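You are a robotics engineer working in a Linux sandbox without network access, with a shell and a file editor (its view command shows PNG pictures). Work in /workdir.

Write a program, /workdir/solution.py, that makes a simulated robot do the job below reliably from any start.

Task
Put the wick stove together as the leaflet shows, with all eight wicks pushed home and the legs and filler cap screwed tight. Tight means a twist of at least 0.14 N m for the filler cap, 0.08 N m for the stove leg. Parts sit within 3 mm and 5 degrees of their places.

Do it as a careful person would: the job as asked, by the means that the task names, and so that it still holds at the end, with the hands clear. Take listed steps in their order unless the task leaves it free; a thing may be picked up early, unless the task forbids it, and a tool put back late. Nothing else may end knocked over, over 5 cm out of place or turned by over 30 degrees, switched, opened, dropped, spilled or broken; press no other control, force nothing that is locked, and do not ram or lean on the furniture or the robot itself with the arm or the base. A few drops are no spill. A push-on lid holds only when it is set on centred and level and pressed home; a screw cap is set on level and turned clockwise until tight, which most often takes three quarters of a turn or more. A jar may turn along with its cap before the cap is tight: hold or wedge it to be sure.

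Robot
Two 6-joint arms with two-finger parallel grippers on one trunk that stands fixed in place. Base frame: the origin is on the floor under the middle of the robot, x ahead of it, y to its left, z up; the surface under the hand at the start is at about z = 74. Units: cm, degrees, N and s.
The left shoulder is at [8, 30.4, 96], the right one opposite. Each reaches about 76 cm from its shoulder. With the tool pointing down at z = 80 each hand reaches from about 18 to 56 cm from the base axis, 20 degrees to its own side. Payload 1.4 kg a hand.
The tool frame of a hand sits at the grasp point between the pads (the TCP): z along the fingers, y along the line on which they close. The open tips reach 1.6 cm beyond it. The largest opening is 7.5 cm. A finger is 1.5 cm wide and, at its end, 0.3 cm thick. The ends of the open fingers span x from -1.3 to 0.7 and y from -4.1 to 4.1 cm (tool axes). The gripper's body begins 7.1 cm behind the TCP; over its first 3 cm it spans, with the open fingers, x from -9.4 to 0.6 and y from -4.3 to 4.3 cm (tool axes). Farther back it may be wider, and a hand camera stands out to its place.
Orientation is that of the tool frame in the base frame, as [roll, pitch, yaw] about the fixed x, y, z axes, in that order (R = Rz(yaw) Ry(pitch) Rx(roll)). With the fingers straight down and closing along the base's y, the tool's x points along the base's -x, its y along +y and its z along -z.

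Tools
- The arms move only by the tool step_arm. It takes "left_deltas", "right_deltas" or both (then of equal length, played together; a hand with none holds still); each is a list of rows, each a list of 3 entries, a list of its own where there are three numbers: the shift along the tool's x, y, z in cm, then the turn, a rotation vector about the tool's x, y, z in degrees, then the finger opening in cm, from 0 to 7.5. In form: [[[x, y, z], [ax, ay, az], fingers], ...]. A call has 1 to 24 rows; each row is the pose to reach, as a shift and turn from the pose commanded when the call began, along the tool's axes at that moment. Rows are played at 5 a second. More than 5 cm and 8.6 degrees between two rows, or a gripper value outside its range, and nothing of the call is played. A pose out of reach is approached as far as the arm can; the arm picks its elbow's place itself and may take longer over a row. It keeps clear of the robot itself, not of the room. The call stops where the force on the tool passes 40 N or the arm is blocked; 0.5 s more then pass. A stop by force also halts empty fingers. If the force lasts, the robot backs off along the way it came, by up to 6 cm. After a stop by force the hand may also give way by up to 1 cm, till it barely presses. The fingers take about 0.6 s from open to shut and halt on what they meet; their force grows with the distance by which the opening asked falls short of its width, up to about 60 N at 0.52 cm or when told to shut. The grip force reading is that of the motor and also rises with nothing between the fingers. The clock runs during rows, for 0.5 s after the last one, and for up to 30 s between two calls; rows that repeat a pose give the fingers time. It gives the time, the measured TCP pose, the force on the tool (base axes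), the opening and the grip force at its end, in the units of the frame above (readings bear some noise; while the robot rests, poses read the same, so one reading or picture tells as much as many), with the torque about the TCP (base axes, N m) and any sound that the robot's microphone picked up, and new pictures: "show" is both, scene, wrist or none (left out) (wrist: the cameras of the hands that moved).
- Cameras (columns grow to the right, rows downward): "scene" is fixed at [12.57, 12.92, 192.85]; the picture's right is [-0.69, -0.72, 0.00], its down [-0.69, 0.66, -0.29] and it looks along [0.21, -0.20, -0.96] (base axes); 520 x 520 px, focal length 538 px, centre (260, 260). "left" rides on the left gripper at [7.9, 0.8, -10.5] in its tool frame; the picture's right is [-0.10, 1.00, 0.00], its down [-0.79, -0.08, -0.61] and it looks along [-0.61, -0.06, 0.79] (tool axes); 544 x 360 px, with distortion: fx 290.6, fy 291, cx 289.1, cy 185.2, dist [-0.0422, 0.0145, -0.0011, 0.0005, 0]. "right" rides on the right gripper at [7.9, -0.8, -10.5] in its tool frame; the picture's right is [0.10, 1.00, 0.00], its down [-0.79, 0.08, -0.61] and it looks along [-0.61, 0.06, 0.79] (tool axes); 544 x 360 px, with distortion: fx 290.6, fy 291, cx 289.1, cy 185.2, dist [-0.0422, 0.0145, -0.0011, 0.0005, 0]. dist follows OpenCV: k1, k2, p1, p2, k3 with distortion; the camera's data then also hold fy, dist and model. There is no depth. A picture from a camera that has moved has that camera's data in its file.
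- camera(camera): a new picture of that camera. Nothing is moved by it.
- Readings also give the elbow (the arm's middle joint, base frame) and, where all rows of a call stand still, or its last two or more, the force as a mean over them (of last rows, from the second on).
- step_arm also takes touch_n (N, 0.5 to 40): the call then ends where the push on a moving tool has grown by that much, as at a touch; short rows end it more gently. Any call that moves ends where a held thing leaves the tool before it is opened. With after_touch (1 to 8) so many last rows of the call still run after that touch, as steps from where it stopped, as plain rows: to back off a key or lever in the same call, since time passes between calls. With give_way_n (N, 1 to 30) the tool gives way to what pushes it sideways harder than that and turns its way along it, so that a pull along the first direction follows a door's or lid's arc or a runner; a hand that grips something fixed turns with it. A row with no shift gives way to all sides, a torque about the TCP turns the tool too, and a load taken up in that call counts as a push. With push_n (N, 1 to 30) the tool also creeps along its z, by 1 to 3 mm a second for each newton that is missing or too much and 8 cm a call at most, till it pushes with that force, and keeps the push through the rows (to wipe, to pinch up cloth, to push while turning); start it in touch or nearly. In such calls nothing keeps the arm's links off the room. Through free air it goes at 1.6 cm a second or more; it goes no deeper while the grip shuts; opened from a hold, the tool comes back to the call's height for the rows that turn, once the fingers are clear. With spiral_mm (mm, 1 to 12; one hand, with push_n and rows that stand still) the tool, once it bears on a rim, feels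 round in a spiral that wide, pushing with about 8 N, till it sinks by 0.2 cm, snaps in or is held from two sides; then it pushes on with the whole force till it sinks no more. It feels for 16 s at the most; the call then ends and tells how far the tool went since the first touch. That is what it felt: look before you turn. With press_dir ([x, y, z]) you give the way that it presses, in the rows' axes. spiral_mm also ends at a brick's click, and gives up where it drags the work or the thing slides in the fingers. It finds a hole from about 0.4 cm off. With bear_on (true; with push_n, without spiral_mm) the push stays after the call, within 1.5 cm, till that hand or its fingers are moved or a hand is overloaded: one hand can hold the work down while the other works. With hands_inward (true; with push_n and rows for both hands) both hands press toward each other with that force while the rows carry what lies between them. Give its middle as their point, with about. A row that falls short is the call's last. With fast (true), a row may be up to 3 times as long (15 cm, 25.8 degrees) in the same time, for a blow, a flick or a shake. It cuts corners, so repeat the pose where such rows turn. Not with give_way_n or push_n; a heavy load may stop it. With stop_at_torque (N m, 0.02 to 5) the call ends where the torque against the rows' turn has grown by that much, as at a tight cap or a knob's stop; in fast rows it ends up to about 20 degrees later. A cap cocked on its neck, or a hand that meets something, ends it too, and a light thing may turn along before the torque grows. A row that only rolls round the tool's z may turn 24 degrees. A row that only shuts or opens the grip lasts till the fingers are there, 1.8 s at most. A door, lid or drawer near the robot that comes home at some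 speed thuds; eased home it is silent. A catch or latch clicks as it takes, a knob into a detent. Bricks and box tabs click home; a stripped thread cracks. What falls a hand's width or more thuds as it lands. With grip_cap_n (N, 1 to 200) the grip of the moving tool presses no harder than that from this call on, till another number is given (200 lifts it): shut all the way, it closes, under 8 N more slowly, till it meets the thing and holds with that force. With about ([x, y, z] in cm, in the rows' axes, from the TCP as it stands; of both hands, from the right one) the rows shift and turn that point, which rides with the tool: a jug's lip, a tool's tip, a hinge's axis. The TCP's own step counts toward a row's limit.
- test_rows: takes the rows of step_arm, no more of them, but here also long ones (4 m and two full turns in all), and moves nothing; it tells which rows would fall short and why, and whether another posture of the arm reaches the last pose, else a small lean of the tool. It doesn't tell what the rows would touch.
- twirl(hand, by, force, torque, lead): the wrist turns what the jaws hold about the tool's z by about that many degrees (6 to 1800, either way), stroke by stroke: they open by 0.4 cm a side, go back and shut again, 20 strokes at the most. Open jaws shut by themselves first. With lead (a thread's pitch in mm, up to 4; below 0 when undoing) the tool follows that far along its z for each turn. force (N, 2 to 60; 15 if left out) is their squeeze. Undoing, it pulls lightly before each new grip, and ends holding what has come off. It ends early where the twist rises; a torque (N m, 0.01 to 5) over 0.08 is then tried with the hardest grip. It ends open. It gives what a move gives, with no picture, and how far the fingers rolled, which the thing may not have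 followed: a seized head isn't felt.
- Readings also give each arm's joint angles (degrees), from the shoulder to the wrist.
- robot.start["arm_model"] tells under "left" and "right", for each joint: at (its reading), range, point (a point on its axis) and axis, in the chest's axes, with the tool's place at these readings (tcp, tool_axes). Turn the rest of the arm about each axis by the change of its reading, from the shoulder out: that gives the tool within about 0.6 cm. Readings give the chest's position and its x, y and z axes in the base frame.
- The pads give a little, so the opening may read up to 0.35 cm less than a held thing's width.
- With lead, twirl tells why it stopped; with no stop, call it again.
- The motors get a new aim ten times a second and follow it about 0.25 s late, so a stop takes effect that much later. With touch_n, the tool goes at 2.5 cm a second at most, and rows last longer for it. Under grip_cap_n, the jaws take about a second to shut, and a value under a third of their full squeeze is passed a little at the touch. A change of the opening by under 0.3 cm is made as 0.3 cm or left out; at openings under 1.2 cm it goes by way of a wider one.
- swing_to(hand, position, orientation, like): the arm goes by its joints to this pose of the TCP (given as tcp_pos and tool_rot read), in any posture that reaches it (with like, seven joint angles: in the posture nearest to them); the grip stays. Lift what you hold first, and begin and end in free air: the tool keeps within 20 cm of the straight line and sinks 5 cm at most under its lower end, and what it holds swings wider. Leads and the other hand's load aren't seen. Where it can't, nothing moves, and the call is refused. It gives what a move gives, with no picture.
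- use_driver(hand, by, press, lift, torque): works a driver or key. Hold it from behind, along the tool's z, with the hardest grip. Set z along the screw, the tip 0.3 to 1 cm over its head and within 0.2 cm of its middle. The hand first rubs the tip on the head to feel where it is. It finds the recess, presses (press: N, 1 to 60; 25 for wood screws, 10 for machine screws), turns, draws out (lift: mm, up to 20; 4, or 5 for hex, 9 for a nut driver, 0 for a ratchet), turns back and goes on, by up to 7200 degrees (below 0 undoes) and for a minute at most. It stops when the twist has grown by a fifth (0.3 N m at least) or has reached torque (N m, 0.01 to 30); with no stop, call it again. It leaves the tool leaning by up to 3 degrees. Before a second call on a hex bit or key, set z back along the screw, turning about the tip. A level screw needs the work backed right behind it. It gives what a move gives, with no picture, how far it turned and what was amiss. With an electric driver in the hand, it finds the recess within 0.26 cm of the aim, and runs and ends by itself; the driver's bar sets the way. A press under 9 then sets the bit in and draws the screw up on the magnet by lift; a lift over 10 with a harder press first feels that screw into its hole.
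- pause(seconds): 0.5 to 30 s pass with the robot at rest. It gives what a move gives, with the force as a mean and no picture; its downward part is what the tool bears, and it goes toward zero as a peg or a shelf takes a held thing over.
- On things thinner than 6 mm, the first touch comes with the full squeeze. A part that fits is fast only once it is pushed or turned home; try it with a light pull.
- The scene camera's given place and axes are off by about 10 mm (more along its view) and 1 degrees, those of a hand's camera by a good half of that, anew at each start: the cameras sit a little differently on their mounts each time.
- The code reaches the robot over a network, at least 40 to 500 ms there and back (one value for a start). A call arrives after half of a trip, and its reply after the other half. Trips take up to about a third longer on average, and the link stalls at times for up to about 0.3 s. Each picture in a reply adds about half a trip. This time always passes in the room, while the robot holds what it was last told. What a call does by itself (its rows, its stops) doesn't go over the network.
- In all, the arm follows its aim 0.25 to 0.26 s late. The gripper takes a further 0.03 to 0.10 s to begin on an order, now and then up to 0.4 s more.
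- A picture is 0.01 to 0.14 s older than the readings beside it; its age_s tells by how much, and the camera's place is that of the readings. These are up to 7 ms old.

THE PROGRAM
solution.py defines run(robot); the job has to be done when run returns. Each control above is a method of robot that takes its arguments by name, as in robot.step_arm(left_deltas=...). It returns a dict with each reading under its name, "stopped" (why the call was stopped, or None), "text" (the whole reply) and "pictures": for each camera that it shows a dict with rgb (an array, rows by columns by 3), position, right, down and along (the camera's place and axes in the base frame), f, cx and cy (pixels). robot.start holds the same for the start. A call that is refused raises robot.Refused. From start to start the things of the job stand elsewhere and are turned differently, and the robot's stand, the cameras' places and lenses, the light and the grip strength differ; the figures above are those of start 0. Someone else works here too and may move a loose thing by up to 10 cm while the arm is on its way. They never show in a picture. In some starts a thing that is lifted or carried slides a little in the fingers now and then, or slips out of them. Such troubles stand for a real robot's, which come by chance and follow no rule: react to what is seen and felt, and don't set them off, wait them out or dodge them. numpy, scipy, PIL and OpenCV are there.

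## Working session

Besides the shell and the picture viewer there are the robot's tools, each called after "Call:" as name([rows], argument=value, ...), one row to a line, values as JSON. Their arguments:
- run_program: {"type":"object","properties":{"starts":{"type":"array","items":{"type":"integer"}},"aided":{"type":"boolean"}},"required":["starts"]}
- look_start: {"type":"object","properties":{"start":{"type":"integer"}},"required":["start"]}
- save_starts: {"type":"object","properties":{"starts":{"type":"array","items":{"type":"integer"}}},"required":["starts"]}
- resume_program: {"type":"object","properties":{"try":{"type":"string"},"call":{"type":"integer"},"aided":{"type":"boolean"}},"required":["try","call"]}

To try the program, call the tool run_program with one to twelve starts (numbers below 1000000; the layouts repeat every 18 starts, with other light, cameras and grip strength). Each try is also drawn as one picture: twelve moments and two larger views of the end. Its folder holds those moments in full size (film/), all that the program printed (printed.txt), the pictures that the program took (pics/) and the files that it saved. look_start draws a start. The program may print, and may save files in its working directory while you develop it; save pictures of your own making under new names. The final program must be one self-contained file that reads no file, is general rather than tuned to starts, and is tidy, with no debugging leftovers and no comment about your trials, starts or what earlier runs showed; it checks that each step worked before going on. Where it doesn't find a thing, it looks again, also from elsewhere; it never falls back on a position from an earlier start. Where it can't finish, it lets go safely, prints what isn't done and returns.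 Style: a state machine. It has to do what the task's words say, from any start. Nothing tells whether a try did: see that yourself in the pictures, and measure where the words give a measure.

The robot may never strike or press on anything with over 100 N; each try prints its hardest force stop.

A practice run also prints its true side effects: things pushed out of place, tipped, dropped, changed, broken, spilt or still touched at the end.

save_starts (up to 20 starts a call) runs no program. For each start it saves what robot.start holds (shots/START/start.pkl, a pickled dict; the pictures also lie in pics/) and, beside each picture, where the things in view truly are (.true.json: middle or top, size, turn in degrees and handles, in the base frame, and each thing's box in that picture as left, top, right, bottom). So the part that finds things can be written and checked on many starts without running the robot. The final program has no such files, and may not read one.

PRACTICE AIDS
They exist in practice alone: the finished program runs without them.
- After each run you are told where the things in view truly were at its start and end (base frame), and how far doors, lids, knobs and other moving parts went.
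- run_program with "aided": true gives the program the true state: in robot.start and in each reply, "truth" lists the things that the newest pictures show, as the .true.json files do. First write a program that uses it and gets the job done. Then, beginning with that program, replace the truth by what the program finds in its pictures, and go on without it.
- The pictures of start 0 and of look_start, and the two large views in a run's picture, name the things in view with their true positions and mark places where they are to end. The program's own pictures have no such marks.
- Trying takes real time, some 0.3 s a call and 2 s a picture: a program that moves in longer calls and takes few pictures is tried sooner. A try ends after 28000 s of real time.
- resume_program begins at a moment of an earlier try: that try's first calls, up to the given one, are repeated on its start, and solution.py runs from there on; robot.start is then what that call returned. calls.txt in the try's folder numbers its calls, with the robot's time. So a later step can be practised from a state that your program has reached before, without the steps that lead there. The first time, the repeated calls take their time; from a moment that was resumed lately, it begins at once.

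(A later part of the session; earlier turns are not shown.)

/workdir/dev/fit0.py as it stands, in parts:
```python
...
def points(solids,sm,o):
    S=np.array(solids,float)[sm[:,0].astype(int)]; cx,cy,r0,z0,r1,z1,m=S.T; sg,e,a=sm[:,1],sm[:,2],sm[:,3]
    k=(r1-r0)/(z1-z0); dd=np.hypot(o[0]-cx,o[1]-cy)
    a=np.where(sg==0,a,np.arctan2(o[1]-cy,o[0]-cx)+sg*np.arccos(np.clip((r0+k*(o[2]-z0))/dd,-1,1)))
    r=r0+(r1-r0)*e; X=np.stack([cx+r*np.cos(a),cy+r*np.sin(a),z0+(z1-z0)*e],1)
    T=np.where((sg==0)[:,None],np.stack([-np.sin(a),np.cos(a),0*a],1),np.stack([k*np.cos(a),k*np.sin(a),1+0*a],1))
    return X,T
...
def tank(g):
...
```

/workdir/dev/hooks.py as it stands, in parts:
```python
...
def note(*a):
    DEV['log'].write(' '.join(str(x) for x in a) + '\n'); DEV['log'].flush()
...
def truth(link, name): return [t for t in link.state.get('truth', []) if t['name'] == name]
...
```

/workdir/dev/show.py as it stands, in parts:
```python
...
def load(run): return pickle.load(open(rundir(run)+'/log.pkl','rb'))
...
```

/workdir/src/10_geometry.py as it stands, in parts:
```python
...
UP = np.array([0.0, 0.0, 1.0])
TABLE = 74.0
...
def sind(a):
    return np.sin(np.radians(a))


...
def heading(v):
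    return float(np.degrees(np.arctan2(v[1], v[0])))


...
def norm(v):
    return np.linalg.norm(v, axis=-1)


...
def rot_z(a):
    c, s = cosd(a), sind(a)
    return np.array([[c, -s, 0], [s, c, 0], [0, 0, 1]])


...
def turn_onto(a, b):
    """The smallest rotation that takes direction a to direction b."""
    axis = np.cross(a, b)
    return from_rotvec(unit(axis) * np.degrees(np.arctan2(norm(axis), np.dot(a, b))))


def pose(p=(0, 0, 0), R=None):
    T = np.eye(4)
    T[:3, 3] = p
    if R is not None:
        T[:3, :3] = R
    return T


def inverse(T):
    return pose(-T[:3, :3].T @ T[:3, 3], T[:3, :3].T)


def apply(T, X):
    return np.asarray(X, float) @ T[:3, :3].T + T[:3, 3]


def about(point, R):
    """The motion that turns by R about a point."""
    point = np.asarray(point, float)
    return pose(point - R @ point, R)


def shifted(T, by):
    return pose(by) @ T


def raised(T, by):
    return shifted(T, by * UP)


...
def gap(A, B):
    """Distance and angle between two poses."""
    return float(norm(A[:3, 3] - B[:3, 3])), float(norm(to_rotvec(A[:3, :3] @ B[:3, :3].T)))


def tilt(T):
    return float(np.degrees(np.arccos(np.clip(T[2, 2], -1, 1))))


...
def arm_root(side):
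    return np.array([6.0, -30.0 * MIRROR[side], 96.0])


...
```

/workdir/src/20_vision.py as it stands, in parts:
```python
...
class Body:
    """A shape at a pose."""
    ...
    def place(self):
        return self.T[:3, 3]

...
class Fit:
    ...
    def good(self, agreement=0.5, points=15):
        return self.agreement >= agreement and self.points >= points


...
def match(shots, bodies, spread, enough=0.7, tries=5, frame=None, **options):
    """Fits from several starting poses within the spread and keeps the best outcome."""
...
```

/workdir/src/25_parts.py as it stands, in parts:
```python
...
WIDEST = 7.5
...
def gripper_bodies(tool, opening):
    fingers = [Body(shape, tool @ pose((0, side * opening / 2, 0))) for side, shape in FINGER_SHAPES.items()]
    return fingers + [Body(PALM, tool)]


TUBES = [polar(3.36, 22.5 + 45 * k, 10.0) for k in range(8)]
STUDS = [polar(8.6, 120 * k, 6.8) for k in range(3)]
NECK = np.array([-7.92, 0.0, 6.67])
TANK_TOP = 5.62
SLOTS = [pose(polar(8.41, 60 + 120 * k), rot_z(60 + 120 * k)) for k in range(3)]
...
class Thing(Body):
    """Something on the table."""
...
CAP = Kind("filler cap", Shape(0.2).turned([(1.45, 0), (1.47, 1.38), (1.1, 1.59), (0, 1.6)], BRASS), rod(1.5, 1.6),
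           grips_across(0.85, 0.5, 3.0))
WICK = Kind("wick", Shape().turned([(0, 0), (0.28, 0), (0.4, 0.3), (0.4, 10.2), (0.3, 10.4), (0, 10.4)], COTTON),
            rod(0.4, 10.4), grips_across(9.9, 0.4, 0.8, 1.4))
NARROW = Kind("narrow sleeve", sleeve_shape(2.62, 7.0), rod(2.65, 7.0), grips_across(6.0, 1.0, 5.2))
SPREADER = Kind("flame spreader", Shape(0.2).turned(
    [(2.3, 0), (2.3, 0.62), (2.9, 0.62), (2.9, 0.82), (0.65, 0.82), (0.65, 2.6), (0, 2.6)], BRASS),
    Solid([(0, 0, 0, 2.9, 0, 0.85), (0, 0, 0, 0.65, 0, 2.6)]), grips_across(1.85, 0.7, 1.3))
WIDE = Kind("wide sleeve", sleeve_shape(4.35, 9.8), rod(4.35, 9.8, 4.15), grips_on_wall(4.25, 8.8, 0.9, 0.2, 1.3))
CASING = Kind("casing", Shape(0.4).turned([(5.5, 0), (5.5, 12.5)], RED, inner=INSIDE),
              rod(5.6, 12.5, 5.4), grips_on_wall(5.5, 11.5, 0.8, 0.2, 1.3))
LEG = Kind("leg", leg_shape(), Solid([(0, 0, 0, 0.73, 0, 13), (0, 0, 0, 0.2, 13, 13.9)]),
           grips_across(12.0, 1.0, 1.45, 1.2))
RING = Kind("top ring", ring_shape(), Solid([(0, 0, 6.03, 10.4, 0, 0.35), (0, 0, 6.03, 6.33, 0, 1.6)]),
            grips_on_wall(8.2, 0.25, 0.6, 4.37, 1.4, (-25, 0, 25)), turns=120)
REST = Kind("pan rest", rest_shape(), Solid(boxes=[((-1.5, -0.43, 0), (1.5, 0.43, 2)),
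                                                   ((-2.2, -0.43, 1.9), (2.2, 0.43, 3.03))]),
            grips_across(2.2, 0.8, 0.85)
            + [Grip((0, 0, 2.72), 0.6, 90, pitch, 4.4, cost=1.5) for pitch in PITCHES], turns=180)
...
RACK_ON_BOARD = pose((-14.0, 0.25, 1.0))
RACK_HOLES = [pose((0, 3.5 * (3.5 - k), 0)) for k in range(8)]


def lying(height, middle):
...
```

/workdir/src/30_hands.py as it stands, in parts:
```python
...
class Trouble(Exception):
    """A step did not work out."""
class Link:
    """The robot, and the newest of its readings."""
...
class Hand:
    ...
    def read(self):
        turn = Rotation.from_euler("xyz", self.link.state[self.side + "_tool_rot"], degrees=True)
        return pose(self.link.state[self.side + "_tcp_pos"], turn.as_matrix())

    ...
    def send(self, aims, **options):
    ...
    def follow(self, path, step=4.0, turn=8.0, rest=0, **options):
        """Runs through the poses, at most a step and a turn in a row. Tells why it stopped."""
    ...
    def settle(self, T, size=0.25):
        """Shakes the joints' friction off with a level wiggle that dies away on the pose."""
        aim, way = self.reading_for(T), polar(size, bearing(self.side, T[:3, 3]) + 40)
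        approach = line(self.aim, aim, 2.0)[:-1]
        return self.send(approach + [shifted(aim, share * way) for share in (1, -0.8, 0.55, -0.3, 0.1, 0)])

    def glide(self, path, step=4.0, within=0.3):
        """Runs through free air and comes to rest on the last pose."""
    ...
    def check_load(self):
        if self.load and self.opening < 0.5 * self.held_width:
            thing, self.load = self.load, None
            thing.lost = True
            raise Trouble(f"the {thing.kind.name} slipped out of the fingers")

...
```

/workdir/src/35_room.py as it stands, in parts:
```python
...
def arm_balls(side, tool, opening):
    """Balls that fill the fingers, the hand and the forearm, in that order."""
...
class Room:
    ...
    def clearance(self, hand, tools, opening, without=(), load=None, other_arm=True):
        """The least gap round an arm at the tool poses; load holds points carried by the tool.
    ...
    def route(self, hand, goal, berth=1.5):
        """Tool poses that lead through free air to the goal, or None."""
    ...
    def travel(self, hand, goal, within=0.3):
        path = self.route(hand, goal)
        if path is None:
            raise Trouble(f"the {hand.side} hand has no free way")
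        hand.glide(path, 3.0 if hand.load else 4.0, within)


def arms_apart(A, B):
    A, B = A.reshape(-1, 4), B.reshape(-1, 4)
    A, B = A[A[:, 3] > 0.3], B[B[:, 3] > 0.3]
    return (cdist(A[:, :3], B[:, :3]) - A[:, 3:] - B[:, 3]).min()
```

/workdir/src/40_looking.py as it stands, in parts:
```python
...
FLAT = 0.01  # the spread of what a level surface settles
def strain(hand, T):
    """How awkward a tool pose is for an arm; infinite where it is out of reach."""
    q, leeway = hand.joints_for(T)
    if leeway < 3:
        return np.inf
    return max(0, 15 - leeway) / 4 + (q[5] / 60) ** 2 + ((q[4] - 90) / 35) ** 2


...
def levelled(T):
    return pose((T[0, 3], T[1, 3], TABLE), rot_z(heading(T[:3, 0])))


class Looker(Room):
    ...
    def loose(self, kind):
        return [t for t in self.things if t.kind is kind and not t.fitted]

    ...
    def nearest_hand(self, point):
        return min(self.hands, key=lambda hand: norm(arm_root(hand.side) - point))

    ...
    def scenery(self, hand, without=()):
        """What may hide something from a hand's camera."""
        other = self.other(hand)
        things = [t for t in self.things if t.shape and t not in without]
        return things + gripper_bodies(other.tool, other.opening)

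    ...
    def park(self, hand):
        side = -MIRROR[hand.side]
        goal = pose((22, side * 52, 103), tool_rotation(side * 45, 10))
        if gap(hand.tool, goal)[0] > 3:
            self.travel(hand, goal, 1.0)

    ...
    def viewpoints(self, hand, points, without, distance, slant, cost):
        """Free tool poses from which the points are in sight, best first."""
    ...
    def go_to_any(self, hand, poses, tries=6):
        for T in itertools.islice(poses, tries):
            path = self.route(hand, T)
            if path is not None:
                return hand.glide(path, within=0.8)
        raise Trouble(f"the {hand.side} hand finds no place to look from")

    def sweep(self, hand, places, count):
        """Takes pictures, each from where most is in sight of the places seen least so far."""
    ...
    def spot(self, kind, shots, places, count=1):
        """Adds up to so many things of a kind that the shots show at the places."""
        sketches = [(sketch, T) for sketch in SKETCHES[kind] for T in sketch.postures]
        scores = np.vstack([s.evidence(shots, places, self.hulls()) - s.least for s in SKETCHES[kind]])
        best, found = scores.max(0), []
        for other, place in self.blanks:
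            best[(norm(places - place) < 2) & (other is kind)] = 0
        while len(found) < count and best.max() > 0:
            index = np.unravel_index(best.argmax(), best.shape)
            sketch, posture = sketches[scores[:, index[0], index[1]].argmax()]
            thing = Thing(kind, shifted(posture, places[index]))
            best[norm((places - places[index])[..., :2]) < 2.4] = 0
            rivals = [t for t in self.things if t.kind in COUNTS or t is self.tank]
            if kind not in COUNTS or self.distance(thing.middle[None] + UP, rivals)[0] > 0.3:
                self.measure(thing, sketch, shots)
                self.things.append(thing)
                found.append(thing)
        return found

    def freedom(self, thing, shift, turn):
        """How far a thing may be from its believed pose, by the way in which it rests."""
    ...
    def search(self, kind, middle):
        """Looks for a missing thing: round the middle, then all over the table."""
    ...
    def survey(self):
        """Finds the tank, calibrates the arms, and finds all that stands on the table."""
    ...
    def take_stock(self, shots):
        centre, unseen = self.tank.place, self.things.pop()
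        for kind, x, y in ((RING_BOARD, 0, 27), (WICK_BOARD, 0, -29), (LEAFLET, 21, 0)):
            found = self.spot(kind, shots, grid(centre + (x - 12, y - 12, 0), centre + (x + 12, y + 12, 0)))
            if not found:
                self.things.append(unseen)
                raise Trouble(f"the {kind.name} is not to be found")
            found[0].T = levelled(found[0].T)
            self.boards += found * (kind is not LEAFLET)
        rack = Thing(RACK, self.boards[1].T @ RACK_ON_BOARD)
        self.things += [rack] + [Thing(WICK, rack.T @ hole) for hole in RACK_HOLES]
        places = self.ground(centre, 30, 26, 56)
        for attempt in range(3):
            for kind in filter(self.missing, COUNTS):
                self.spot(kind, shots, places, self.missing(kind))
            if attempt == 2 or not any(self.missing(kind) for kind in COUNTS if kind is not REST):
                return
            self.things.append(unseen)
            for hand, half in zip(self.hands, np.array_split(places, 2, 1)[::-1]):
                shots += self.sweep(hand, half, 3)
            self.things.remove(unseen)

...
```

```bash
cd /workdir && cat dev/lib.py dev/show.py dev/fits.py dev/log.sh dev/l.sh dev/x1.py; ls runs; ls runs/018_start7; python3 - <<'E'
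import pickle
T=pickle.load(open('/workdir/runs/018_start7/truth.pkl','rb'))
for t in T: print(t['name'], t['centre'], t.get('yaw'), t.get('tilt'), t.get('size'))
E
```

```text
import glob,pickle,sys,os,time,json
for f in sorted(glob.glob('/workdir/src/*.py')): exec(compile(open(f).read(),f,'exec'))
sys.path.insert(0,'/workdir/dev')
from show import load, tile
np.set_printoptions(precision=2,suppress=True,linewidth=200)
def start_of(s): return pickle.load(open(f'/workdir/shots/{s}/start.pkl','rb'))
def read_pose(r,h): return pose(r[h+'_tcp_pos'],Rotation.from_euler('xyz',r[h+'_tool_rot'],degrees=True).as_matrix())
def draw(shot,bodies,others=(),sc=2,box=None,allp=False,label='',gamma=1.0):
    im=cv2.resize((255*(np.clip(shot.rgb,0,255)/255)**gamma).astype(np.uint8),None,fx=sc,fy=sc,interpolation=cv2.INTER_CUBIC)
    P=np.zeros((0,2))
    if bodies:
        if allp:
            X=np.vstack([apply(b.T,b.shape.outline(apply(inverse(b.T),shot.eye))[0]) for b in bodies])
            X=X[cast_all([*bodies,*others,*shot.own_parts()],shot.eye,unit(X-shot.eye))[0]>norm(X-shot.eye)-.06]
        else: X=Edges(shot,bodies,others).X
        P=shot.project(X)
        for u in np.clip(P,-99,9999): cv2.circle(im,tuple(((u+.5)*sc).astype(int)),1,(255,0,255),-1)
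    if box is not None:
        if len(box)==2:
            c=(P.min(0)+P.max(0))/2 if len(P) else shot.size/2
            x0=int(np.clip(c[0]-box[0]/2,0,shot.size[0]-box[0])); y0=int(np.clip(c[1]-box[1]/2,0,shot.size[1]-box[1])); box=(x0,y0,x0+box[0],y0+box[1])
        im=np.ascontiguousarray(im[int(box[1]*sc):int(box[3]*sc),int(box[0]*sc):int(box[2]*sc)])
    cv2.putText(im,str(label),(3,14),0,.5,(255,255,0),1)
    return im
from scipy.spatial import cKDTree
def tune(make,g,free,views,spread,reaches=(4,3,2,2),prior=1.0,verbose=True):
    """views: list of groups; group=(list of (shot,arg,others)), T=shared pose. make(g,arg)->list of (shape,Tlocal)"""
    for reach in reaches:
        n=len(free); H=np.diag(np.r_[np.full(n,1/prior**2),np.tile(1/np.array(spread,float)**2,len(views))]); b=np.zeros(len(H)); allerr=[]
        cache={}
        def mk(i,arg):
            if (i,arg) not in cache: cache[i,arg]=make(g if i<0 else {**g,free[i]:g[free[i]]+.01},arg)
            return cache[i,arg]
        for vi,v in enumerate(views):
            sl=slice(n+6*vi,n+6*vi+6); v.setdefault('x',np.zeros(6)); v.setdefault('T0',v['T'].copy()); b[sl]-=v['x']/np.array(spread,float)**2
            for shot,arg,others in v['shots']:
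                B=[Body(s,v['T']@T) for s,T in mk(-1,arg)]; e=Edges(shot,B,others)
                if v.get('keep'): k=v['keep'](shot.project(e.X)); e.X,e.normals,e.contrast=e.X[k],e.normals[k],e.contrast[k]
                if len(e)<5: continue
                px=shot.project(e.X); found,st=e.search(px,reach); err=((found-px)*e.normals).sum(1)
                w=np.clip((st-2)/10,0,1)/(1+(err/max(.8,reach/4))**2)/max(1,len(e)/60)/.5; allerr.append(np.abs(err[st>5]))
                J=np.zeros((len(e),len(H))); F=v['T']; P=apply(inverse(F),e.X)
                pull=np.stack([((shot.project(e.X+.01*a)-px)*e.normals).sum(1)/.01 for a in F[:3,:3].T],1); J[:,sl]=np.c_[pull,np.radians(np.cross(P,pull))]
                for i in range(n):
                    O=[(F@T,*s.outline(apply(inverse(F@T),shot.eye))) for s,T in mk(i,arg)]
                    X=np.vstack([apply(T,p) for T,p,_ in O]); D=np.vstack([d@T[:3,:3].T for T,_,d in O]); dd,j=cKDTree(X).query(e.X)
                    J[:,i]=np.where(dd<.025,((shot.project(X[j])-px)*e.normals).sum(1)/.01,0)
                H+=J.T@(J*w[:,None]); b+=J.T@(w*err)
        x=np.linalg.solve(H,b)
        for i,k in enumerate(free): g[k]=float(g[k]+x[i])
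        for vi,v in enumerate(views): d=x[n+6*vi:n+6*vi+6]; v['x']+=d; v['T']=v['T']@pose(d[:3],from_rotvec(d[3:]))
        if verbose: print(reach,'med %.2f'%np.median(np.concatenate(allerr)),{k:round(g[k],2) for k in free})
    return g
class FakeLink:
    def __init__(s,r): s.state=r
def truth_of(r,name): return [t for t in r['truth'] if t['name']==name]
def calibrated(L,T0,start,tags=('tank','cal')):
    """hands calibrated from the tank views of a log; returns shot(i)"""
    link=FakeLink(start); H={h:Hand(link,h) for h in ('left','right')}; sight=[]
    def shot(i):
        t,c,r=L[i][:3]; link.state=r; h=H[c]; tool=h.tool
        return Shot(r['pictures'][c],tool@h.mount,gripper_bodies(tool,h.opening))
    for h in H.values():
        idx=[i for i,(t,c,r) in enumerate(L) if c==h.side and t in tags]
        op=[i for i,(t,c,r) in enumerate(L) if c==h.side and r[c+'_opening']>7.4]
        if op: h.find_mount([shot(i) for i in op[:4]])
        for i in idx:
            s=shot(i); b=Body(TANK.shape,T0.copy()); F=match([s],[b],[1,1,1,3,3,3],.75,6,pose(b.place+8*UP),jump=40,reaches=(8,5,3.5,2.5,2,2))
            if F.agreement>.7: sight.append((h,h.read,inverse(s.T)@b.T))
    T=calibrate(list(H.values()),sight,T0); print('tank moved',(inverse(T0)@T)[:3,3],to_rotvec(inverse(T0)@T),len(sight))
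    return shot,T@inverse(T0),H
import sys,pickle,numpy as np,cv2,glob
# usage: show.py run[_start] cols scale idx[:x0,y0,x1,y1]...
def rundir(run):
    run=str(run); a,*b=run.split('_')
    return sorted(glob.glob(f'/workdir/runs/{int(a):03d}_start{b[0] if b else "*"}'))[0]
def load(run): return pickle.load(open(rundir(run)+'/log.pkl','rb'))
def tile(ims,cols,out='/tmp/a.png'):
    w=max(i.shape[1] for i in ims);h=max(i.shape[0] for i in ims)
    M=np.zeros((h*((len(ims)+cols-1)//cols),w*cols,3),np.uint8)
    for k,i in enumerate(ims): M[(k//cols)*h:(k//cols)*h+i.shape[0],(k%cols)*w:(k%cols)*w+i.shape[1]]=i
    cv2.imwrite(out,M[...,::-1])
if __name__=='__main__':
    L=load(sys.argv[1]); cols=int(sys.argv[2]); sc=float(sys.argv[3]); ims=[]
    for a in sys.argv[4:]:
        k,*box=a.split(':'); t,c,r=L[int(k)][:3]; im=r['pictures'][c]['rgb']
        if box: x0,y0,x1,y1=map(int,box[0].split(',')); im=im[y0:y1,x0:x1]
        im=cv2.resize(np.ascontiguousarray(im),None,fx=sc,fy=sc,interpolation=cv2.INTER_CUBIC)
        cv2.putText(im,f'{k} {t}',(3,14),0,.5,(255,255,0),1); ims.append(im)
    tile(ims,cols)
# fits.py run cols scale WxH idx... : draws logged fits -> /tmp/a.png
exec(open('/workdir/dev/lib.py').read())
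from show import rundir
def shapes():
    d={('kind',k.name):k.shape for k in globals().values() if isinstance(k,Kind) and k.shape}
    d.update({('finger',s):f for s,f in FINGER_SHAPES.items()}); d['palm',0]=PALM
    d.update({('sketch',k.name+str(i)):x.shape for k,L in SKETCHES.items() for i,x in enumerate(L) if x.shape is not k.shape}); return d
def picture(run,call):
    F=sorted(glob.glob(rundir(run)+'/pics/*.png'),key=lambda f:int(os.path.basename(f).split('_')[0])); f=F[call[2]-NP[run]][:-4]
    p=json.load(open(f+'.json')); p['rgb']=cv2.imread(f+'.png')[...,::-1]; return p
def unpack(run,F):
    SH=shapes(); B=lambda L:[Body(SH[n],T.copy()) for n,T in L if n in SH]; shots=[]
    for call,T,fing in F['shots']:
        s=Shot(picture(run,call),T,()); s.fingers=[(SH[n],t) for n,t in fing]; s.call=call; shots.append(s)
    return shots,B(F['before']),B(F['after']),B(F['k']['others'])
NP={}
def fits(run):
    F,NP[run]=pickle.load(open(rundir(run)+'/fits.pkl','rb')); return F
if __name__=='__main__':
    run=sys.argv[1]; FS=fits(run); ims=[]; box=tuple(map(int,sys.argv[4].split('x')))
    for a in sys.argv[5:]:
        F=FS[int(a.rstrip('b'))]; shots,b0,b1,oth=unpack(run,F)
        for s in shots: ims.append(draw(s,b0 if a[-1]=='b' else b1,oth,sc=float(sys.argv[3]),box=box,gamma=.8,label=f"{a} #{s.call[0]} {F['agreement']:.2f}"))
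    tile(ims,int(sys.argv[2]))
#!/bin/bash
# log.sh run[_start] [from-line-regex]
d=$(python3 -c "import sys; sys.path.insert(0,'/workdir/dev'); from show import rundir; print(rundir('$1'))")
if [ -z "$2" ]; then cat $d/log.txt; else sed -n "/$2/,\$p" $d/log.txt; fi | cut -c1-${W:-230}
#!/bin/bash
W=400 /workdir/dev/log.sh "$1" "$2" | awk '/truth/{sub(/ *truth /,""); printf " %s", $0; next}{printf "\n%s", $0}' | sed 's/STOP stopped in row \([0-9]*\) ([a-z]* hand): \(.\{22\}\)[^[]*/STOP \1 \2 /' | cut -c1-${W:-190}; echo
def exp_cap(w, link):
    goal = w.tank.T @ pose(NECK * (1, 1, 0) + (0, 0, 6.0))
    plan, hand, watcher, T = bring(w, of(w, CAP)[0], [goal], 1.2, sweep=120)
    hand.follow([raised(T, -1.5)], step=0.4); tr(link, 'filler cap')
    screw(w, hand, 3.0, 0.25, 'filler cap'); watcher.shot(); hand.shot()
def exp_wick(w, link):
    for k, tube in enumerate((0, 1, 4, 5)):
        goal = w.tank.T @ pose(TUBES[tube] * (1, 1, 0) + (0, 0, 1.2)); wick = of(w, WICK)[0]
        plan, hand, watcher, T = bring(w, wick, [goal], 9.3, lift=4.5, drop=11)
        TR = lambda: tr(link, 'cotton wick', goal[:3, 3]); TR()
        if k == 0:
            for d in (0.8, 1.6, 3, 5, 7, 8.5, 9.3, 10, 10.7, 11.4):
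                stopped = hand.follow([raised(T, -d)], step=0.5, touch_n=30); TR()
                if stopped: break
        elif k in (1, 3):
            hand.follow([raised(T, -1.5)], step=0.5, touch_n=15); TR()
            hand.follow([raised(T, -11.4)], step=0.5, touch_n=30); TR()
        else:
            hand.follow([raised(T, -8)], step=0.5, touch_n=30); TR()
            hand.send([hand.aim] * 12, push_n=28); TR()
        watcher.shot(); w.let_go(hand, 1.8, 2.5); wick.T = raised(goal, -.5); wick.fitted = True
        hand.shot(); TR()
def examine(w, thing, spread, n=2):
    hand = min(w.hands, key=lambda h: norm(arm_root(h.side) - thing.place)); shots = []
    w.park(w.other(hand)); hand.asked = WIDEST
    for turn in (-35, 35)[:n]:
        yaw = bearing(hand.side, thing.place) + turn
        w.go_to_any(hand, w.viewpoints(hand, apply(thing.T, thing.kind.hull[::5]), [thing], 24, 45, lambda T: (wrap(heading(-T[:3, 0] + T[:3, 2]) - yaw) / 15) ** 2))
        shots.append(hand.shot()); w.refit(thing, shots, hand, spread, 20)
    note('examined', thing.kind.name, thing.place, tilt(thing.T), heading(thing.T[:3, 0]))
def exp_leg(w, link):
    for k in (1, 2, 0):
        goal = w.tank.T @ pose(STUDS[k] * (1, 1, 0) + (0, 0, TANK_TOP))
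        plan, hand, watcher, T = bring(w, of(w, LEG)[0], [goal], 1.7, lift=4, sweep=120)
        hand.follow([raised(T, -1.7)], step=0.4); note('short', hand.tool[2, 3] - T[2, 3] + 1.7)
        leg = hand.load; screw(w, hand, 1.45, 0.15, 'stove leg'); leg.T = goal; retank(w, watcher)
    checkpoint(w, 'legs')
    ring = of(w, RING)[0]; examine(w, ring, [1, 1, .3, 1, 1, 4])
    goal = raised(w.tank.T, 18.6)
    plan, hand, watcher, T = bring(w, ring, [goal], 1.5); tr(link, 'top ring'); checkpoint(w, 'ring above')
    hand.follow([raised(T, -1.8)], step=0.4); note('short', hand.tool[2, 3] - T[2, 3] + 1.5); tr(link, 'top ring')
    w.let_go(hand, plan.grip.opening, 3); ring.T = plan.goal; ring.fitted = True; watcher.shot(); tr(link, 'top ring')
    checkpoint(w, 'ring')
    for slot in SLOTS:
        rest = of(w, REST)[0]; goal = raised(w.tank.T, 18.6 + 0.33) @ slot
        plan, hand, watcher, T = bring(w, rest, [goal], 1.4); tr(link, 'pan rest', goal[:3, 3])
        hand.follow([raised(T, -1.8)], step=0.4); note('short', hand.tool[2, 3] - T[2, 3] + 1.4); tr(link, 'pan rest', goal[:3, 3])
        hand.follow([raised(T, -3)], step=0.4, touch_n=22); note('short', hand.tool[2, 3] - T[2, 3] + 1.4); tr(link, 'pan rest', goal[:3, 3])
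        w.let_go(hand, plan.grip.opening, 3); rest.T = plan.goal; rest.fitted = True; hand.shot(); tr(link, 'pan rest', goal[:3, 3])
def body(robot):
    link = Link(robot)
    w = setup0(link); n = int(os.getcwd().split('start')[-1])
    measure_arms(w)
    checkpoint(w, 'calibrated')
    {0: exp_cap, 18: exp_wick, 36: exp_leg}[n](w, link)
run = dev_run(body)
002_start1
003_start0
004_start0
005_start3
006_start1
006_start10
006_start16
006_start2
006_start4
006_start9
007_start0
008_start0
009_start0
010_start0
011_start0
012_start0
013_start0
013_start18
013_start36
013_start54
014_start18
014_start36
014_start72
014_start90
015_start0
015_start18
015_start36
016_start0
016_start1
016_start2
016_start3
016_start4
016_start5
016_start6
016_start7
016_start8
017_start10
017_start11
017_start12
017_start13
017_start14
017_start15
017_start16
017_start17
017_start9
018_start7
calls.txt
cp
film
film.png
fits.pkl
log.txt
pics
printed.txt
solution.py
truth.pkl
stove tank [49.2, 9.1, 79.0] -83.0 0 [20.0, 20.0, 10.0]
cotton wick [35.5, -8.8, 80.2] -90.0 0 [0.8, 0.8, 10.4]
cotton wick [35.5, -12.3, 80.2] -90.0 0 [0.8, 0.8, 10.4]
cotton wick [35.5, -15.8, 80.2] -90.0 0 [0.8, 0.8, 10.4]
cotton wick [35.5, -19.3, 80.2] -90.0 0 [0.8, 0.8, 10.4]
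cotton wick [35.5, -22.8, 80.2] -90.0 0 [0.8, 0.8, 10.4]
cotton wick [35.5, -26.3, 80.2] -90.0 0 [0.8, 0.8, 10.4]
cotton wick [35.5, -29.8, 80.2] -90.0 0 [0.8, 0.8, 10.4]
cotton wick [35.5, -33.3, 80.2] -90.0 0 [0.8, 0.8, 10.4]
narrow pierced sleeve [47.2, -7.4, 78.5] 8.0 0 [5.3, 5.3, 7.0]
flame spreader [44.5, -19.0, 76.3] -90.0 0 [5.8, 5.8, 2.6]
wide pierced sleeve [58.7, -18.8, 79.9] -167.0 0 [8.7, 8.7, 9.8]
burner casing [59.1, -32.7, 81.2] 177.0 0 [11.2, 11.2, 12.5]
top ring [53.6, 35.8, 77.0] -88.0 0 [20.8, 20.8, 1.6]
pan rest [45.8, -37.9, 75.5] -81.0 0 [4.4, 0.9, 3.0]
pan rest [37.3, -39.1, 75.5] -173.0 0 [4.4, 0.9, 3.0]
```

View /workdir/start0/pics/000_scene.png

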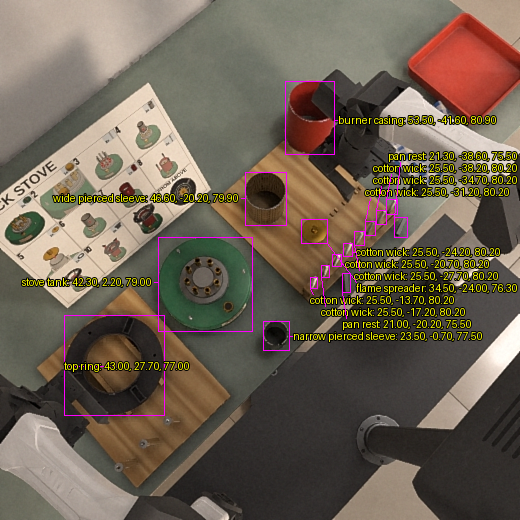

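```bash
cd /workdir && cat > src/50_handling.py <<'E'
# ---------------------------------------------------------------------------------------------
# Picking up, steering and screwing
# ---------------------------------------------------------------------------------------------


class Plan:
    """Which hand takes a thing how, and the thing's poses (of all that are alike) at both ends."""

    def __init__(self, thing, hand, grip, start, goal, price):
        self.thing, self.hand, self.grip = thing, hand, grip
        self.start, self.goal, self.price = start, goal, price


def offset(kind, T, goal):
    """How far a part is from a goal: sideways, upwards, and in degrees."""
    off = inverse(goal) @ T
    angle = tilt(off) if kind.round else min(gap(off, turn)[1] for turn in kind.turns)
    return norm(off[:2, 3]), off[2, 3], angle


class Worker(Looker):
    """The room, with the skills that all steps share."""

    # Planning

    def plan(self, thing, goal, drop, sweep=0.0):
        """The handiest way to take the thing to the goal, or None.

        The thing comes down on the goal from a height of drop, and there swings round by sweep.
        """
        options = []
        for hand, grip in itertools.product(self.hands, thing.kind.grips):
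            ends = [[(strain(hand, T @ turn @ grip.T), T @ turn) for turn in thing.kind.turns] for T in (thing.T, goal)]
            ends = [sorted((way for way in end if way[0] < np.inf), key=lambda way: way[0]) for end in ends]
            if all(ends):
                options.append((grip.cost + ends[0][0][0] + ends[1][0][0], hand, grip, ends))
        best = None
        for bound, hand, grip, (starts, goals) in sorted(options, key=lambda option: option[0]):
            if best and bound >= best.price:
                break
            first = self.best_end(hand, thing, grip, starts, self.lift_for(thing), 0.0)
            last = first and self.best_end(hand, thing, grip, goals, drop, sweep)
            if last and not (best and grip.cost + first[0] + last[0] >= best.price):
                best = Plan(thing, hand, grip, first[1], last[1], grip.cost + first[0] + last[0])
        return best

    def best_end(self, hand, thing, grip, ways, rise, sweep):
        """The price and pose of the best of the ways in which the thing may stand in the grip."""
        best = None
        for price, T in ways:
            if best and price >= best[0]:
                break
            tools = [raised(T @ grip.T, height) for height in (0, rise / 2, rise)]
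            price = max(strain(hand, tool) for tool in tools)
            if price < np.inf:
                room = self.clearance(hand, tools, grip.opening, [thing], other_arm=False)
                price += 4 * max(0, 1.0 - room) if room > 0.1 else np.inf
            if sweep and price < (best[0] if best else np.inf):
                low, high = self.swing(hand, thing, tools[0], T[:3, 3], grip.opening, sweep / 2, 15)
                price += 3 * (sweep / (high - low) - 1) if high - low >= 30 else np.inf
            if price < (best[0] if best else np.inf):
                best = price, T
        return best

    def swing(self, hand, thing, tool, axis, opening, most, step):
        """The angles between which the tool can swing round an upright axis."""
        def free(angle):
            T = about(axis, rot_z(angle)) @ tool
            return (strain(hand, T) < np.inf
                    and self.clearance(hand, [T], opening, [thing], other_arm=False) > 0.15)

        angles = np.arange(step, most + 1, step)
        return [way * step * len(list(itertools.takewhile(free, way * angles))) for way in (-1, 1)]

    def lift_for(self, thing):
        """How far a thing must come up to be free of what it stands in."""
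        if norm((thing.place - self.tank.place)[:2]) < 10:
            return max(3.0, TABLE + 11.5 - thing.place[2])
        return 4.5 if thing.kind in (WICK, LEG) else 3.0

    # Picking up and letting go

    def make_way(self, hand, tools):
        """Parks the other hand unless it is well clear of this one at the tool poses."""
        other = self.other(hand)
        balls = np.stack([arm_balls(hand.side, T, WIDEST) for T in tools])
        if arms_apart(balls, arm_balls(other.side, other.tool, other.opening)) < 4:
            self.park(other)

    def move(self, hand, goal, within=0.3):
        """Travels to the goal, and has the other hand make way if need be."""
        self.make_way(hand, [goal])
        if self.route(hand, goal) is None:
            self.park(self.other(hand))
        self.travel(hand, goal, within)

    def take(self, plan):
        """Looks at the thing from just above till its pose is sure, grips it and lifts it."""
        thing, hand, grip = plan.thing, plan.hand, plan.grip
        thing.T, hand.asked = plan.start, grip.opening
        upright = tilt(thing.T) < 45
        standoff = thing.kind.height - grip.T[2, 3] + 2.9 if upright else 3.0
        self.make_way(hand, [thing.T @ grip.T])
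        for _ in range(3):
            self.move(hand, shifted(thing.T @ grip.T, standoff * (thing.T[:3, 2] if upright else UP)))
            before = thing.T
            if not match([hand.shot()], [thing], self.freedom(thing, 0.6, 4), 0.7, 4, pose(thing.middle),
                         others=self.scenery(hand, [thing]), jump=20).good(0.4):
                thing.T, thing.lost = before, True
                raise Trouble(f"the {thing.kind.name} is not where it was")
            if np.dot(gap(before @ grip.T, thing.T @ grip.T), (1, 0.15)) < 0.7:
                break
        tool = thing.T @ grip.T
        hand.glide([shifted(tool, (standoff - 0.5) * (thing.T[:3, 2] if upright else UP)), tool], 1.0, 0.15)
        width = hand.grip(0)
        if not max(0.05, grip.width - 0.45) < width < grip.width + 0.45:
            thing.lost = True
            raise Trouble(f"the fingers missed the {thing.kind.name}")
        lift = self.lift_for(thing)
        hand.load, hand.hold, hand.held_width = thing, inverse(hand.tool) @ thing.T, width
        hand.hold[1, 3] = inverse(grip.T)[1, 3]
        hand.glide([raised(hand.tool, lift)], 1.5, 1.0)

    def let_go(self, hand, opening, rise):
        here, hand.load = hand.tool, None
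        hand.follow([here])
        hand.grip(opening)
        hand.follow([raised(here, rise)], 1.5)

    # Steering by eye

    def watch(self, hand, points, tools, anew=False):
        """Sets the other hand to see the points from the side while this one works at the tool poses."""
        watcher, middle = self.other(hand), points.mean(0)
        balls = np.stack([arm_balls(hand.side, T, hand.opening + 2) for T in tools])
        eye, distance = apply(tools[0], hand.mount[:3, 3]), 20 + 0.7 * np.ptp(points, axis=0).max()

        def cost(T):
            room = arms_apart(balls, arm_balls(watcher.side, T, WIDEST))
            crossing = abs(sind(heading(middle - apply(T, watcher.mount[:3, 3])) - heading(middle - eye)))
            stale = 3.0 * (anew and gap(T, watcher.tool)[0] < 8)
            return 6 * (1 - crossing) + max(0, 7 - room) + stale if room > 4 else np.inf

        watcher.asked = WIDEST
        views = self.viewpoints(watcher, points, [hand.load], distance, 55, cost)
        best = list(itertools.islice(views, 1))
        if anew or not best or np.dot(gap(best[0], watcher.tool), (1, 0.15)) > 9 or cost(watcher.tool) > cost(best[0]) + 1:
            self.go_to_any(watcher, itertools.chain(best, views))

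    def sight(self, thing, hand, loose=1.0):
        """Where both cameras see a thing in or by a hand, in relation to the stove; None if they do not."""
        views = [self.anchored(h) for h in (hand, self.other(hand))]
        shots = [shot for shot, anchored in views if anchored]
        if not shots:
            raise Trouble("the stove is not where it was")
        tool = views[0][0].T @ inverse(hand.mount)
        others = [t for t in self.things if t.shape and t is not thing] + gripper_bodies(tool, hand.opening)
        spread = np.array([0.25, 0.25, 0.25, 1.5, 1.5, FLAT if thing.kind.round else 1.5])
        for scale in (loose, 3.5 * loose):
            body = Body(thing.shape, tool @ hand.hold if hand.load else thing.T)
            pivot = pose(tool[:3, 3] if hand.load else thing.middle)
            if match(shots, [body], scale * spread, 0.7, 3, pivot, others=others, jump=int(8 * scale)).good(0.45):
                if hand.load:
                    hand.hold = inverse(tool) @ body.T
                    thing.T = hand.tool @ hand.hold
                return body.T
        return None

    def pose_to_bring(self, hand, goal):
        """Looks at the held thing. Gives the tool pose that brings it to the goal, and the way left."""
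        thing = hand.load
        seen = self.sight(thing, hand)
        hand.check_load()
        if seen is None:
            raise Trouble(f"the {thing.kind.name} is not seen in the fingers")
        if thing.kind.round:
            goal = pose(goal[:3, 3], turn_onto(seen[:3, 2], goal[:3, 2]) @ seen[:3, :3])
        return goal @ inverse(seen) @ hand.tool, offset(thing.kind, seen, goal)

    def steer(self, hand, goal, within):
        """Brings the held thing to the goal by eye. Gives the tool's pose for that."""
        for _ in range(4):
            tool, (aside, height, angle) = self.pose_to_bring(hand, goal)
            if aside < within and abs(height) < 0.6 and angle < 1.5:
                break
            hand.glide([raised(tool, max(0, min(height, 0.8))), tool], 1.0, 0.15)
        hand.settle(tool, 0.15)
        return tool

    def lower(self, hand, end, force):
        """Lets the held thing down to the tool pose, feeling round if it catches. Tells what is left."""
        hand.follow([raised(end, -0.3)], step=0.5, touch_n=force)
        if hand.tool[2, 3] > end[2, 3] + 0.4:
            hand.send([hand.aim] * 2, push_n=10, spiral_mm=4)
        hand.check_load()
        return hand.tool[2, 3] - end[2, 3]

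    # Screwing

    def screw(self, hand, grip, torque):
        """Turns the held thing clockwise, stroke by stroke, till a fresh grip turns it no further."""
        thing, start, axis = hand.load, hand.tool, hand.load.place.copy()
        low, high = self.swing(hand, thing, start, axis, grip.opening, 65, 5)
        hand.load, angle, total, stops = None, 0.0, 0.0, 0

        def arc(a, b, depth=0.0):
            return [raised(about(axis, rot_z(x)) @ start, -depth) for x in np.linspace(a, b, 16)[1:]]

        hand.follow(arc(0, low, 0.3))
        angle, total = low, -low
        while total < 2200:
            hand.grip(grip.opening)
            back = high if not stops else min(high, max(angle, low + 40))
            hand.follow(arc(angle, back), turn=24, fast=True)
            if abs(hand.grip(0) - grip.width) > 0.45:
                raise Trouble(f"the fingers lost the {thing.kind.name}")
            pace = dict(fast=True, turn=18) if total + back - low < 900 and not stops else dict(turn=4 if stops else 8)
            stopped = hand.follow(arc(back, low), stop_at_torque=torque * (2 if stops else 1), **pace)
            angle = heading((hand.tool @ inverse(start))[:3, 0])
            total += back - angle
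            if stopped and stops and back - angle < 12:
                return total
            stops = bool(stopped)
        raise Trouble(f"the {thing.kind.name} does not come tight")
E
cat > src/60_assembly.py <<'E'
# ---------------------------------------------------------------------------------------------
# The assembly, as a state machine
# ---------------------------------------------------------------------------------------------


class Seat:
    """A part's place on the tank, and the way into it as heights above that place.

    entry: clear of the stove. hover: just above the first tight spot. thread: set on, not yet screwed.
    """

    def __init__(self, kind, T, hover, entry=None, thread=0.0, torque=0.0, push=0.0):
        self.kind, self.T, self.hover, self.entry = kind, T, hover, entry or hover + 1.5
        self.thread, self.torque, self.push = thread, torque, push
        self.thing, self.attempts = None, 0


WICK_FOOT, RING_FOOT = 1.2, TANK_TOP + 13.0


def leaflet_seats():
    """All seats, in the order of the leaflet."""
    def at(point, z):
        return pose((point[0], point[1], z))

    return ([Seat(CAP, at(NECK, TANK_TOP), 1.6, thread=0.48, torque=0.25)]
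            + [Seat(WICK, at(tube, WICK_FOOT), 10.5 - WICK_FOOT, push=28) for tube in TUBES]
            + [Seat(NARROW, pose(7.4 * UP), WICK_FOOT + 3.5), Seat(SPREADER, pose(13.7 * UP), 1.2),
               Seat(WIDE, pose(6.4 * UP), WICK_FOOT + 4.5, 11.5), Seat(CASING, pose(5.55 * UP), 1.3, 12.3)]
            + [Seat(LEG, at(stud, TANK_TOP), 1.7, thread=0.33, torque=0.15) for stud in STUDS]
            + [Seat(RING, pose(RING_FOOT * UP), 1.4)]
            + [Seat(REST, raised(slot, RING_FOOT + 0.33), 1.4) for slot in SLOTS])


class Assembly(Worker):
    """Each state is a method that returns the next state, or raises Trouble."""

    def __init__(self, link):
        super().__init__(link)
        self.seats, self.seat, self.job = leaflet_seats(), None, None

    def open_seats(self):
        return [seat for seat in self.seats if seat.thing is None]

    def goal(self, height=0.0):
        """The pose of the part in hand, a height above its seat."""
        return raised(self.tank.T @ self.job.in_tank, height)

    def start(self):
        self.survey()
        return self.choose

    def choose(self):
        """Takes the next seat of the leaflet; of several alike, the farthest."""
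        if not self.open_seats():
            return self.finish
        alike = [seat for seat in self.open_seats() if seat.kind is self.open_seats()[0].kind]
        source = np.mean([t.place for t in self.loose(alike[0].kind)] or [self.tank.place], 0)
        shoulder = arm_root(self.nearest_hand(source).side)
        self.seat = max(alike, key=lambda seat: norm(apply(self.tank.T, seat.T[:3, 3]) - shoulder))
        return self.fetch

    def fetch(self):
        seat = self.seat
        if not self.loose(seat.kind):
            self.search(seat.kind, self.tank.place)
        for thing in sorted(self.loose(seat.kind), key=lambda t: norm(t.place - self.tank.place)):
            self.job = self.plan(thing, self.tank.T @ seat.T, seat.entry, 120 * bool(seat.torque))
            if self.job:
                self.job.in_tank = inverse(self.tank.T) @ self.job.goal
                self.take(self.job)
                return self.carry
        raise Trouble(f"no hand can bring the {seat.kind.name} to its place")

    def carry(self):
        seat, hand = self.seat, self.job.hand
        tools = [self.goal(height) @ inverse(hand.hold) for height in (seat.hover, seat.entry + 2, 0)]
        if seat.torque:
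            tools += [about(self.goal()[:3, 3], rot_z(a)) @ tools[-1] for a in (-65, -30, 30, 65)]
        hull = apply(self.goal(seat.hover), seat.kind.hull)
        self.watch(hand, np.vstack([hull[::1 + len(hull) // 12], apply(self.tank.T, TUBES)]), tools, seat.attempts > 0)
        self.follow_stove(self.other(hand))
        self.travel(hand, self.goal(seat.entry) @ inverse(hand.hold))
        return self.insert

    def insert(self):
        seat, hand = self.seat, self.job.hand
        if seat.entry > seat.hover + 3:
            tool = self.steer(hand, self.goal(seat.entry), 0.6)
            hand.glide([raised(tool, seat.hover - seat.entry)], 1.0)
        tool = raised(self.steer(hand, self.goal(seat.hover), 0.2), seat.thread - seat.hover)
        if seat.push:
            left = self.lower(hand, raised(tool, seat.hover - 2.0), 16)
            if left < 0.4:
                for d in (3, 5, 7, 8, 8.6, 9.2, 9.8, 10.4, 11, 11.6):
                    if hand.follow([raised(tool, seat.hover - d)], step=0.5, touch_n=32):
                        break
                hand.send([hand.aim] * 6, push_n=seat.push)
        else:
            left = self.lower(hand, tool, 16)
        if left > 0.4:
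            raise Trouble(f"the {seat.kind.name} does not go in")
        return self.fasten if seat.torque else self.release

    def fasten(self):
        self.screw(self.job.hand, self.job.grip, self.seat.torque)
        return self.release

    def release(self):
        job = self.job
        self.let_go(job.hand, job.grip.opening, job.thing.kind.height - job.grip.T[2, 3] + 3.2)
        job.thing.T = self.goal()
        return self.inspect

    def inspect(self):
        seat, thing, hand = self.seat, self.job.thing, self.job.hand
        self.follow_stove(self.other(hand))
        thing.T = self.goal()
        seen = self.sight(thing, hand)
        note('INSPECT', seat.kind.name, None if seen is None else np.array(offset(seat.kind, seen, self.goal())))
        thing.fitted, seat.thing = True, thing
        return self.choose

    def recover(self):
        seat = self.seat
        seat.attempts += 1
        if seat.attempts > 3:
            return None
        for hand in self.hands:
            if hand.load:
                hand.follow([raised(hand.tool, max(0, self.goal(seat.entry)[2, 3] - hand.load.place[2]))], 1.0)
                return self.carry
        hand = self.job.hand
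        self.let_go(hand, self.job.grip.opening, 4.0)
        for thing in [t for t in self.things if t.lost]:
            self.things.remove(thing)
            self.search(thing.kind, thing.place)
        return self.fetch

    def finish(self):
        for hand in self.hands:
            self.park(hand)

    def work(self, state):
        while state:
            try:
                state = state()
            except Trouble as trouble:
                print(trouble)
                state = self.recover if self.seat and state != self.recover else None


def run(robot):
    assembly = Assembly(Link(robot))
    assembly.work(assembly.start)
E
python3 - <<'E'
import re
p='/workdir/src/40_looking.py'; s=open(p).read()
s=s.replace("""        self.things += [rack] + [Thing(WICK, rack.T @ hole) for hole in RACK_HOLES]
""","""        self.things += [rack] + [Thing(WICK, rack.T @ hole) for hole in RACK_HOLES]
        self.things += [Thing(LEG, self.boards[0].T @ stand) for stand in LEG_STANDS]
""")
s=s.replace("""            best[(norm(places - place) < 2) & (other is kind)] = 0
""","""            best[(norm(places - place) < 2) & (other is kind)] -= 0.1
""")
s+='''
    def follow_stove(self, hand):
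        """Notes how far the stove has been pushed about, as a hand's camera sees it."""
        shot, anchored = self.anchored(hand, 2.0)
        if not anchored:
            raise Trouble("the stove is not where it was")
        motion = levelled(hand.tool @ hand.mount @ inverse(shot.T) @ self.tank.T) @ inverse(self.tank.T)
        for thing in self.things:
            if thing.fitted:
                thing.T = motion @ thing.T
'''
open(p,'w').write(s)
p='/workdir/src/25_parts.py'; s=open(p).read()
s=s.replace("""RACK_HOLES = [pose((0, 3.5 * (3.5 - k), 0)) for k in range(8)]
""","""RACK_HOLES = [pose((0, 3.5 * (3.5 - k), 0)) for k in range(8)]
LEG_STANDS = [pose((-12.5, y, 1.0)) for y in (9.7, 3.9, -1.9)]
""")
open(p,'w').write(s)
E
cat dev/surv.py | head -50; ls /tmp/prep* | head -3; python3 - <<'E'
import json,glob
for s in (2,11):
    f=glob.glob(f'/workdir/shots/{s}/**/*scene*.true.json',recursive=True)[0]
    d=json.load(open(f)); print(type(d)); L=d if isinstance(d,list) else d.get('things',d)
    print(L[0]); print([(t['name'][:8],t['centre']) for t in L if 'wick' not in t['name']])
E
```

```text
exec(open('/workdir/dev/lib.py').read())
from show import rundir
def surv(s):
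    d=rundir(f'{16 if s<9 else 17}_{s}'); S=pickle.load(open(d+'/survey.pkl','rb')); NPIC=pickle.load(open(d+'/fits.pkl','rb'))[1]
    F=sorted(glob.glob(d+'/pics/*.png'),key=lambda f:int(os.path.basename(f).split('_')[0]))
    def picture(call):
        f=F[call[2]-NPIC][:-4]; p=json.load(open(f+'.json')); p['rgb']=cv2.imread(f+'.png')[...,::-1]; return p
    S['pic']=picture; seen=[]
    for t in S['truth']+[t for l in S['looks'] for t in l[3]]:
        if not any(t['name']==u['name'] and norm(np.array(t['centre'])-u['centre'])<.5 for u in seen): seen.append(t)
    S['all']=seen
    return S
class FL:
    def __init__(s,r): s.state=dict(r)
def prepared(s):
    """calibrated shots of layout s (cached)"""
    S=surv(s); link=FL(S['start']); w=Worker(link); H={h.side:h for h in w.hands}; K={k.name:k for k in globals().values() if isinstance(k,Kind)}
    cache=f'/tmp/prep{s}.pkl'
    def shot(l):
        h=H[l[0]]; tool=true_pose(h.side,l[1],h.errors); return Shot(S['pic'](l[2]),tool@h.mount,gripper_bodies(tool,WIDEST))
    w.things=[Thing(K[n],T) for n,T in S['things'][:4]]; w.tank=w.things[0]; w.tank.fitted=True; scene=Shot(S['pic'](S['scene']),stated_camera(S['pic'](S['scene'])),())
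    if os.path.exists(cache):
        C=pickle.load(open(cache,'rb')); scene.T=C['scene']
        for h in w.hands: h.errors,h.mount=C[h.side]
        for t,T in zip(w.things,C['things']): t.T=T
    else:
        sight=[]
        for h in w.hands:
            L=[l for l in S['looks'] if l[0]==h.side]; ok=h.find_mount([shot(l) for l in L[:5]]); A=[]
            for l in L:
                sh=shot(l); b=Body(TANK.shape,w.tank.T); F=match([sh],[b],[1,1,1,3,3,3],.75,6,raised(b.T,8),jump=40,reaches=(8,5,3.5,2.5,2,2)); A.append(F.agreement)
                if F.good(.68,150): sight.append((h,l[1],inverse(sh.T)@b.T))
            print(s,h.side,ok,np.round(A,2))
        old=w.tank.T; new=calibrate(w.hands,sight,old)
        move=new@inverse(old); scene.T=move@scene.T
        for t in w.things: t.T=move@t.T
        shots=[shot(l) for l in S['looks']]
        for b in w.things[2:]:
            F=match(shots,[b],[1,1,.01,.01,.01,2],.6,2,others=[w.tank],jump=10); print('   board',round(F.agreement,2),b.place)
        B=[Body(t.shape,t.T) for t in w.things if t.kind is not LEAFLET]; F=match([scene],B,[1,1,2,1.5,1.5,1.5],.7,3,jump=8); scene.T=inverse(F.motion)@scene.T; print('   scene',round(F.agreement,2),F.motion[:3,3])
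        pickle.dump({'scene':scene.T,'things':[t.T for t in w.things],**{h.side:(h.errors,h.mount) for h in w.hands}},open(cache,'wb'))
    tt=[t for t in S['all'] if t['name']=='stove tank'][0]; S['to_mine']=w.tank.T@inverse(pose((*tt['centre'][:2],74),rot_z(tt['yaw']+90)))
    return S,w,[scene]+[shot(l) for l in S['looks']]
/tmp/prep0.pkl
/tmp/prep1.pkl
/tmp/prep10.pkl
<class 'dict'>
{'name': 'stove tank', 'centre': [39.8, 8.9, 79.0], 'size': [20.0, 20.0, 10.0], 'yaw': -99.0, 'tilt': 0, 'foot_top_z': [74.0, 84.0], 'box': [197, 211, 287, 302]}
[('stove ta', [39.8, 8.9, 79.0]), ('narrow p', [35.6, -12.2, 78.5]), ('flame sp', [39.3, -20.7, 76.3]), ('wide pie', [50.4, -15.0, 79.9]), ('burner c', [53.5, -29.4, 81.2]), ('top ring', [49.5, 35.5, 77.0]), ('pan rest', [26.5, -11.7, 75.5]), ('pan rest', [62.9, -21.4, 74.4])]
<class 'dict'>
{'name': 'stove tank', 'centre': [53.5, 8.0, 79.0], 'size': [20.0, 20.0, 10.0], 'yaw': -90.0, 'tilt': 0, 'foot_top_z': [74.0, 84.0], 'box': [181, 197, 259, 275]}
[('stove ta', [53.5, 8.0, 79.0]), ('narrow p', [53.6, -7.0, 78.5]), ('flame sp', [49.5, -19.0, 76.3]), ('wide pie', [73.8, -20.5, 79.5]), ('burner c', [61.5, -38.1, 80.9]), ('top ring', [59.5, 35.5, 77.0]), ('pan rest', [52.0, -38.9, 75.5]), ('pan rest', [60.6, -25.1, 76.5])]
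```

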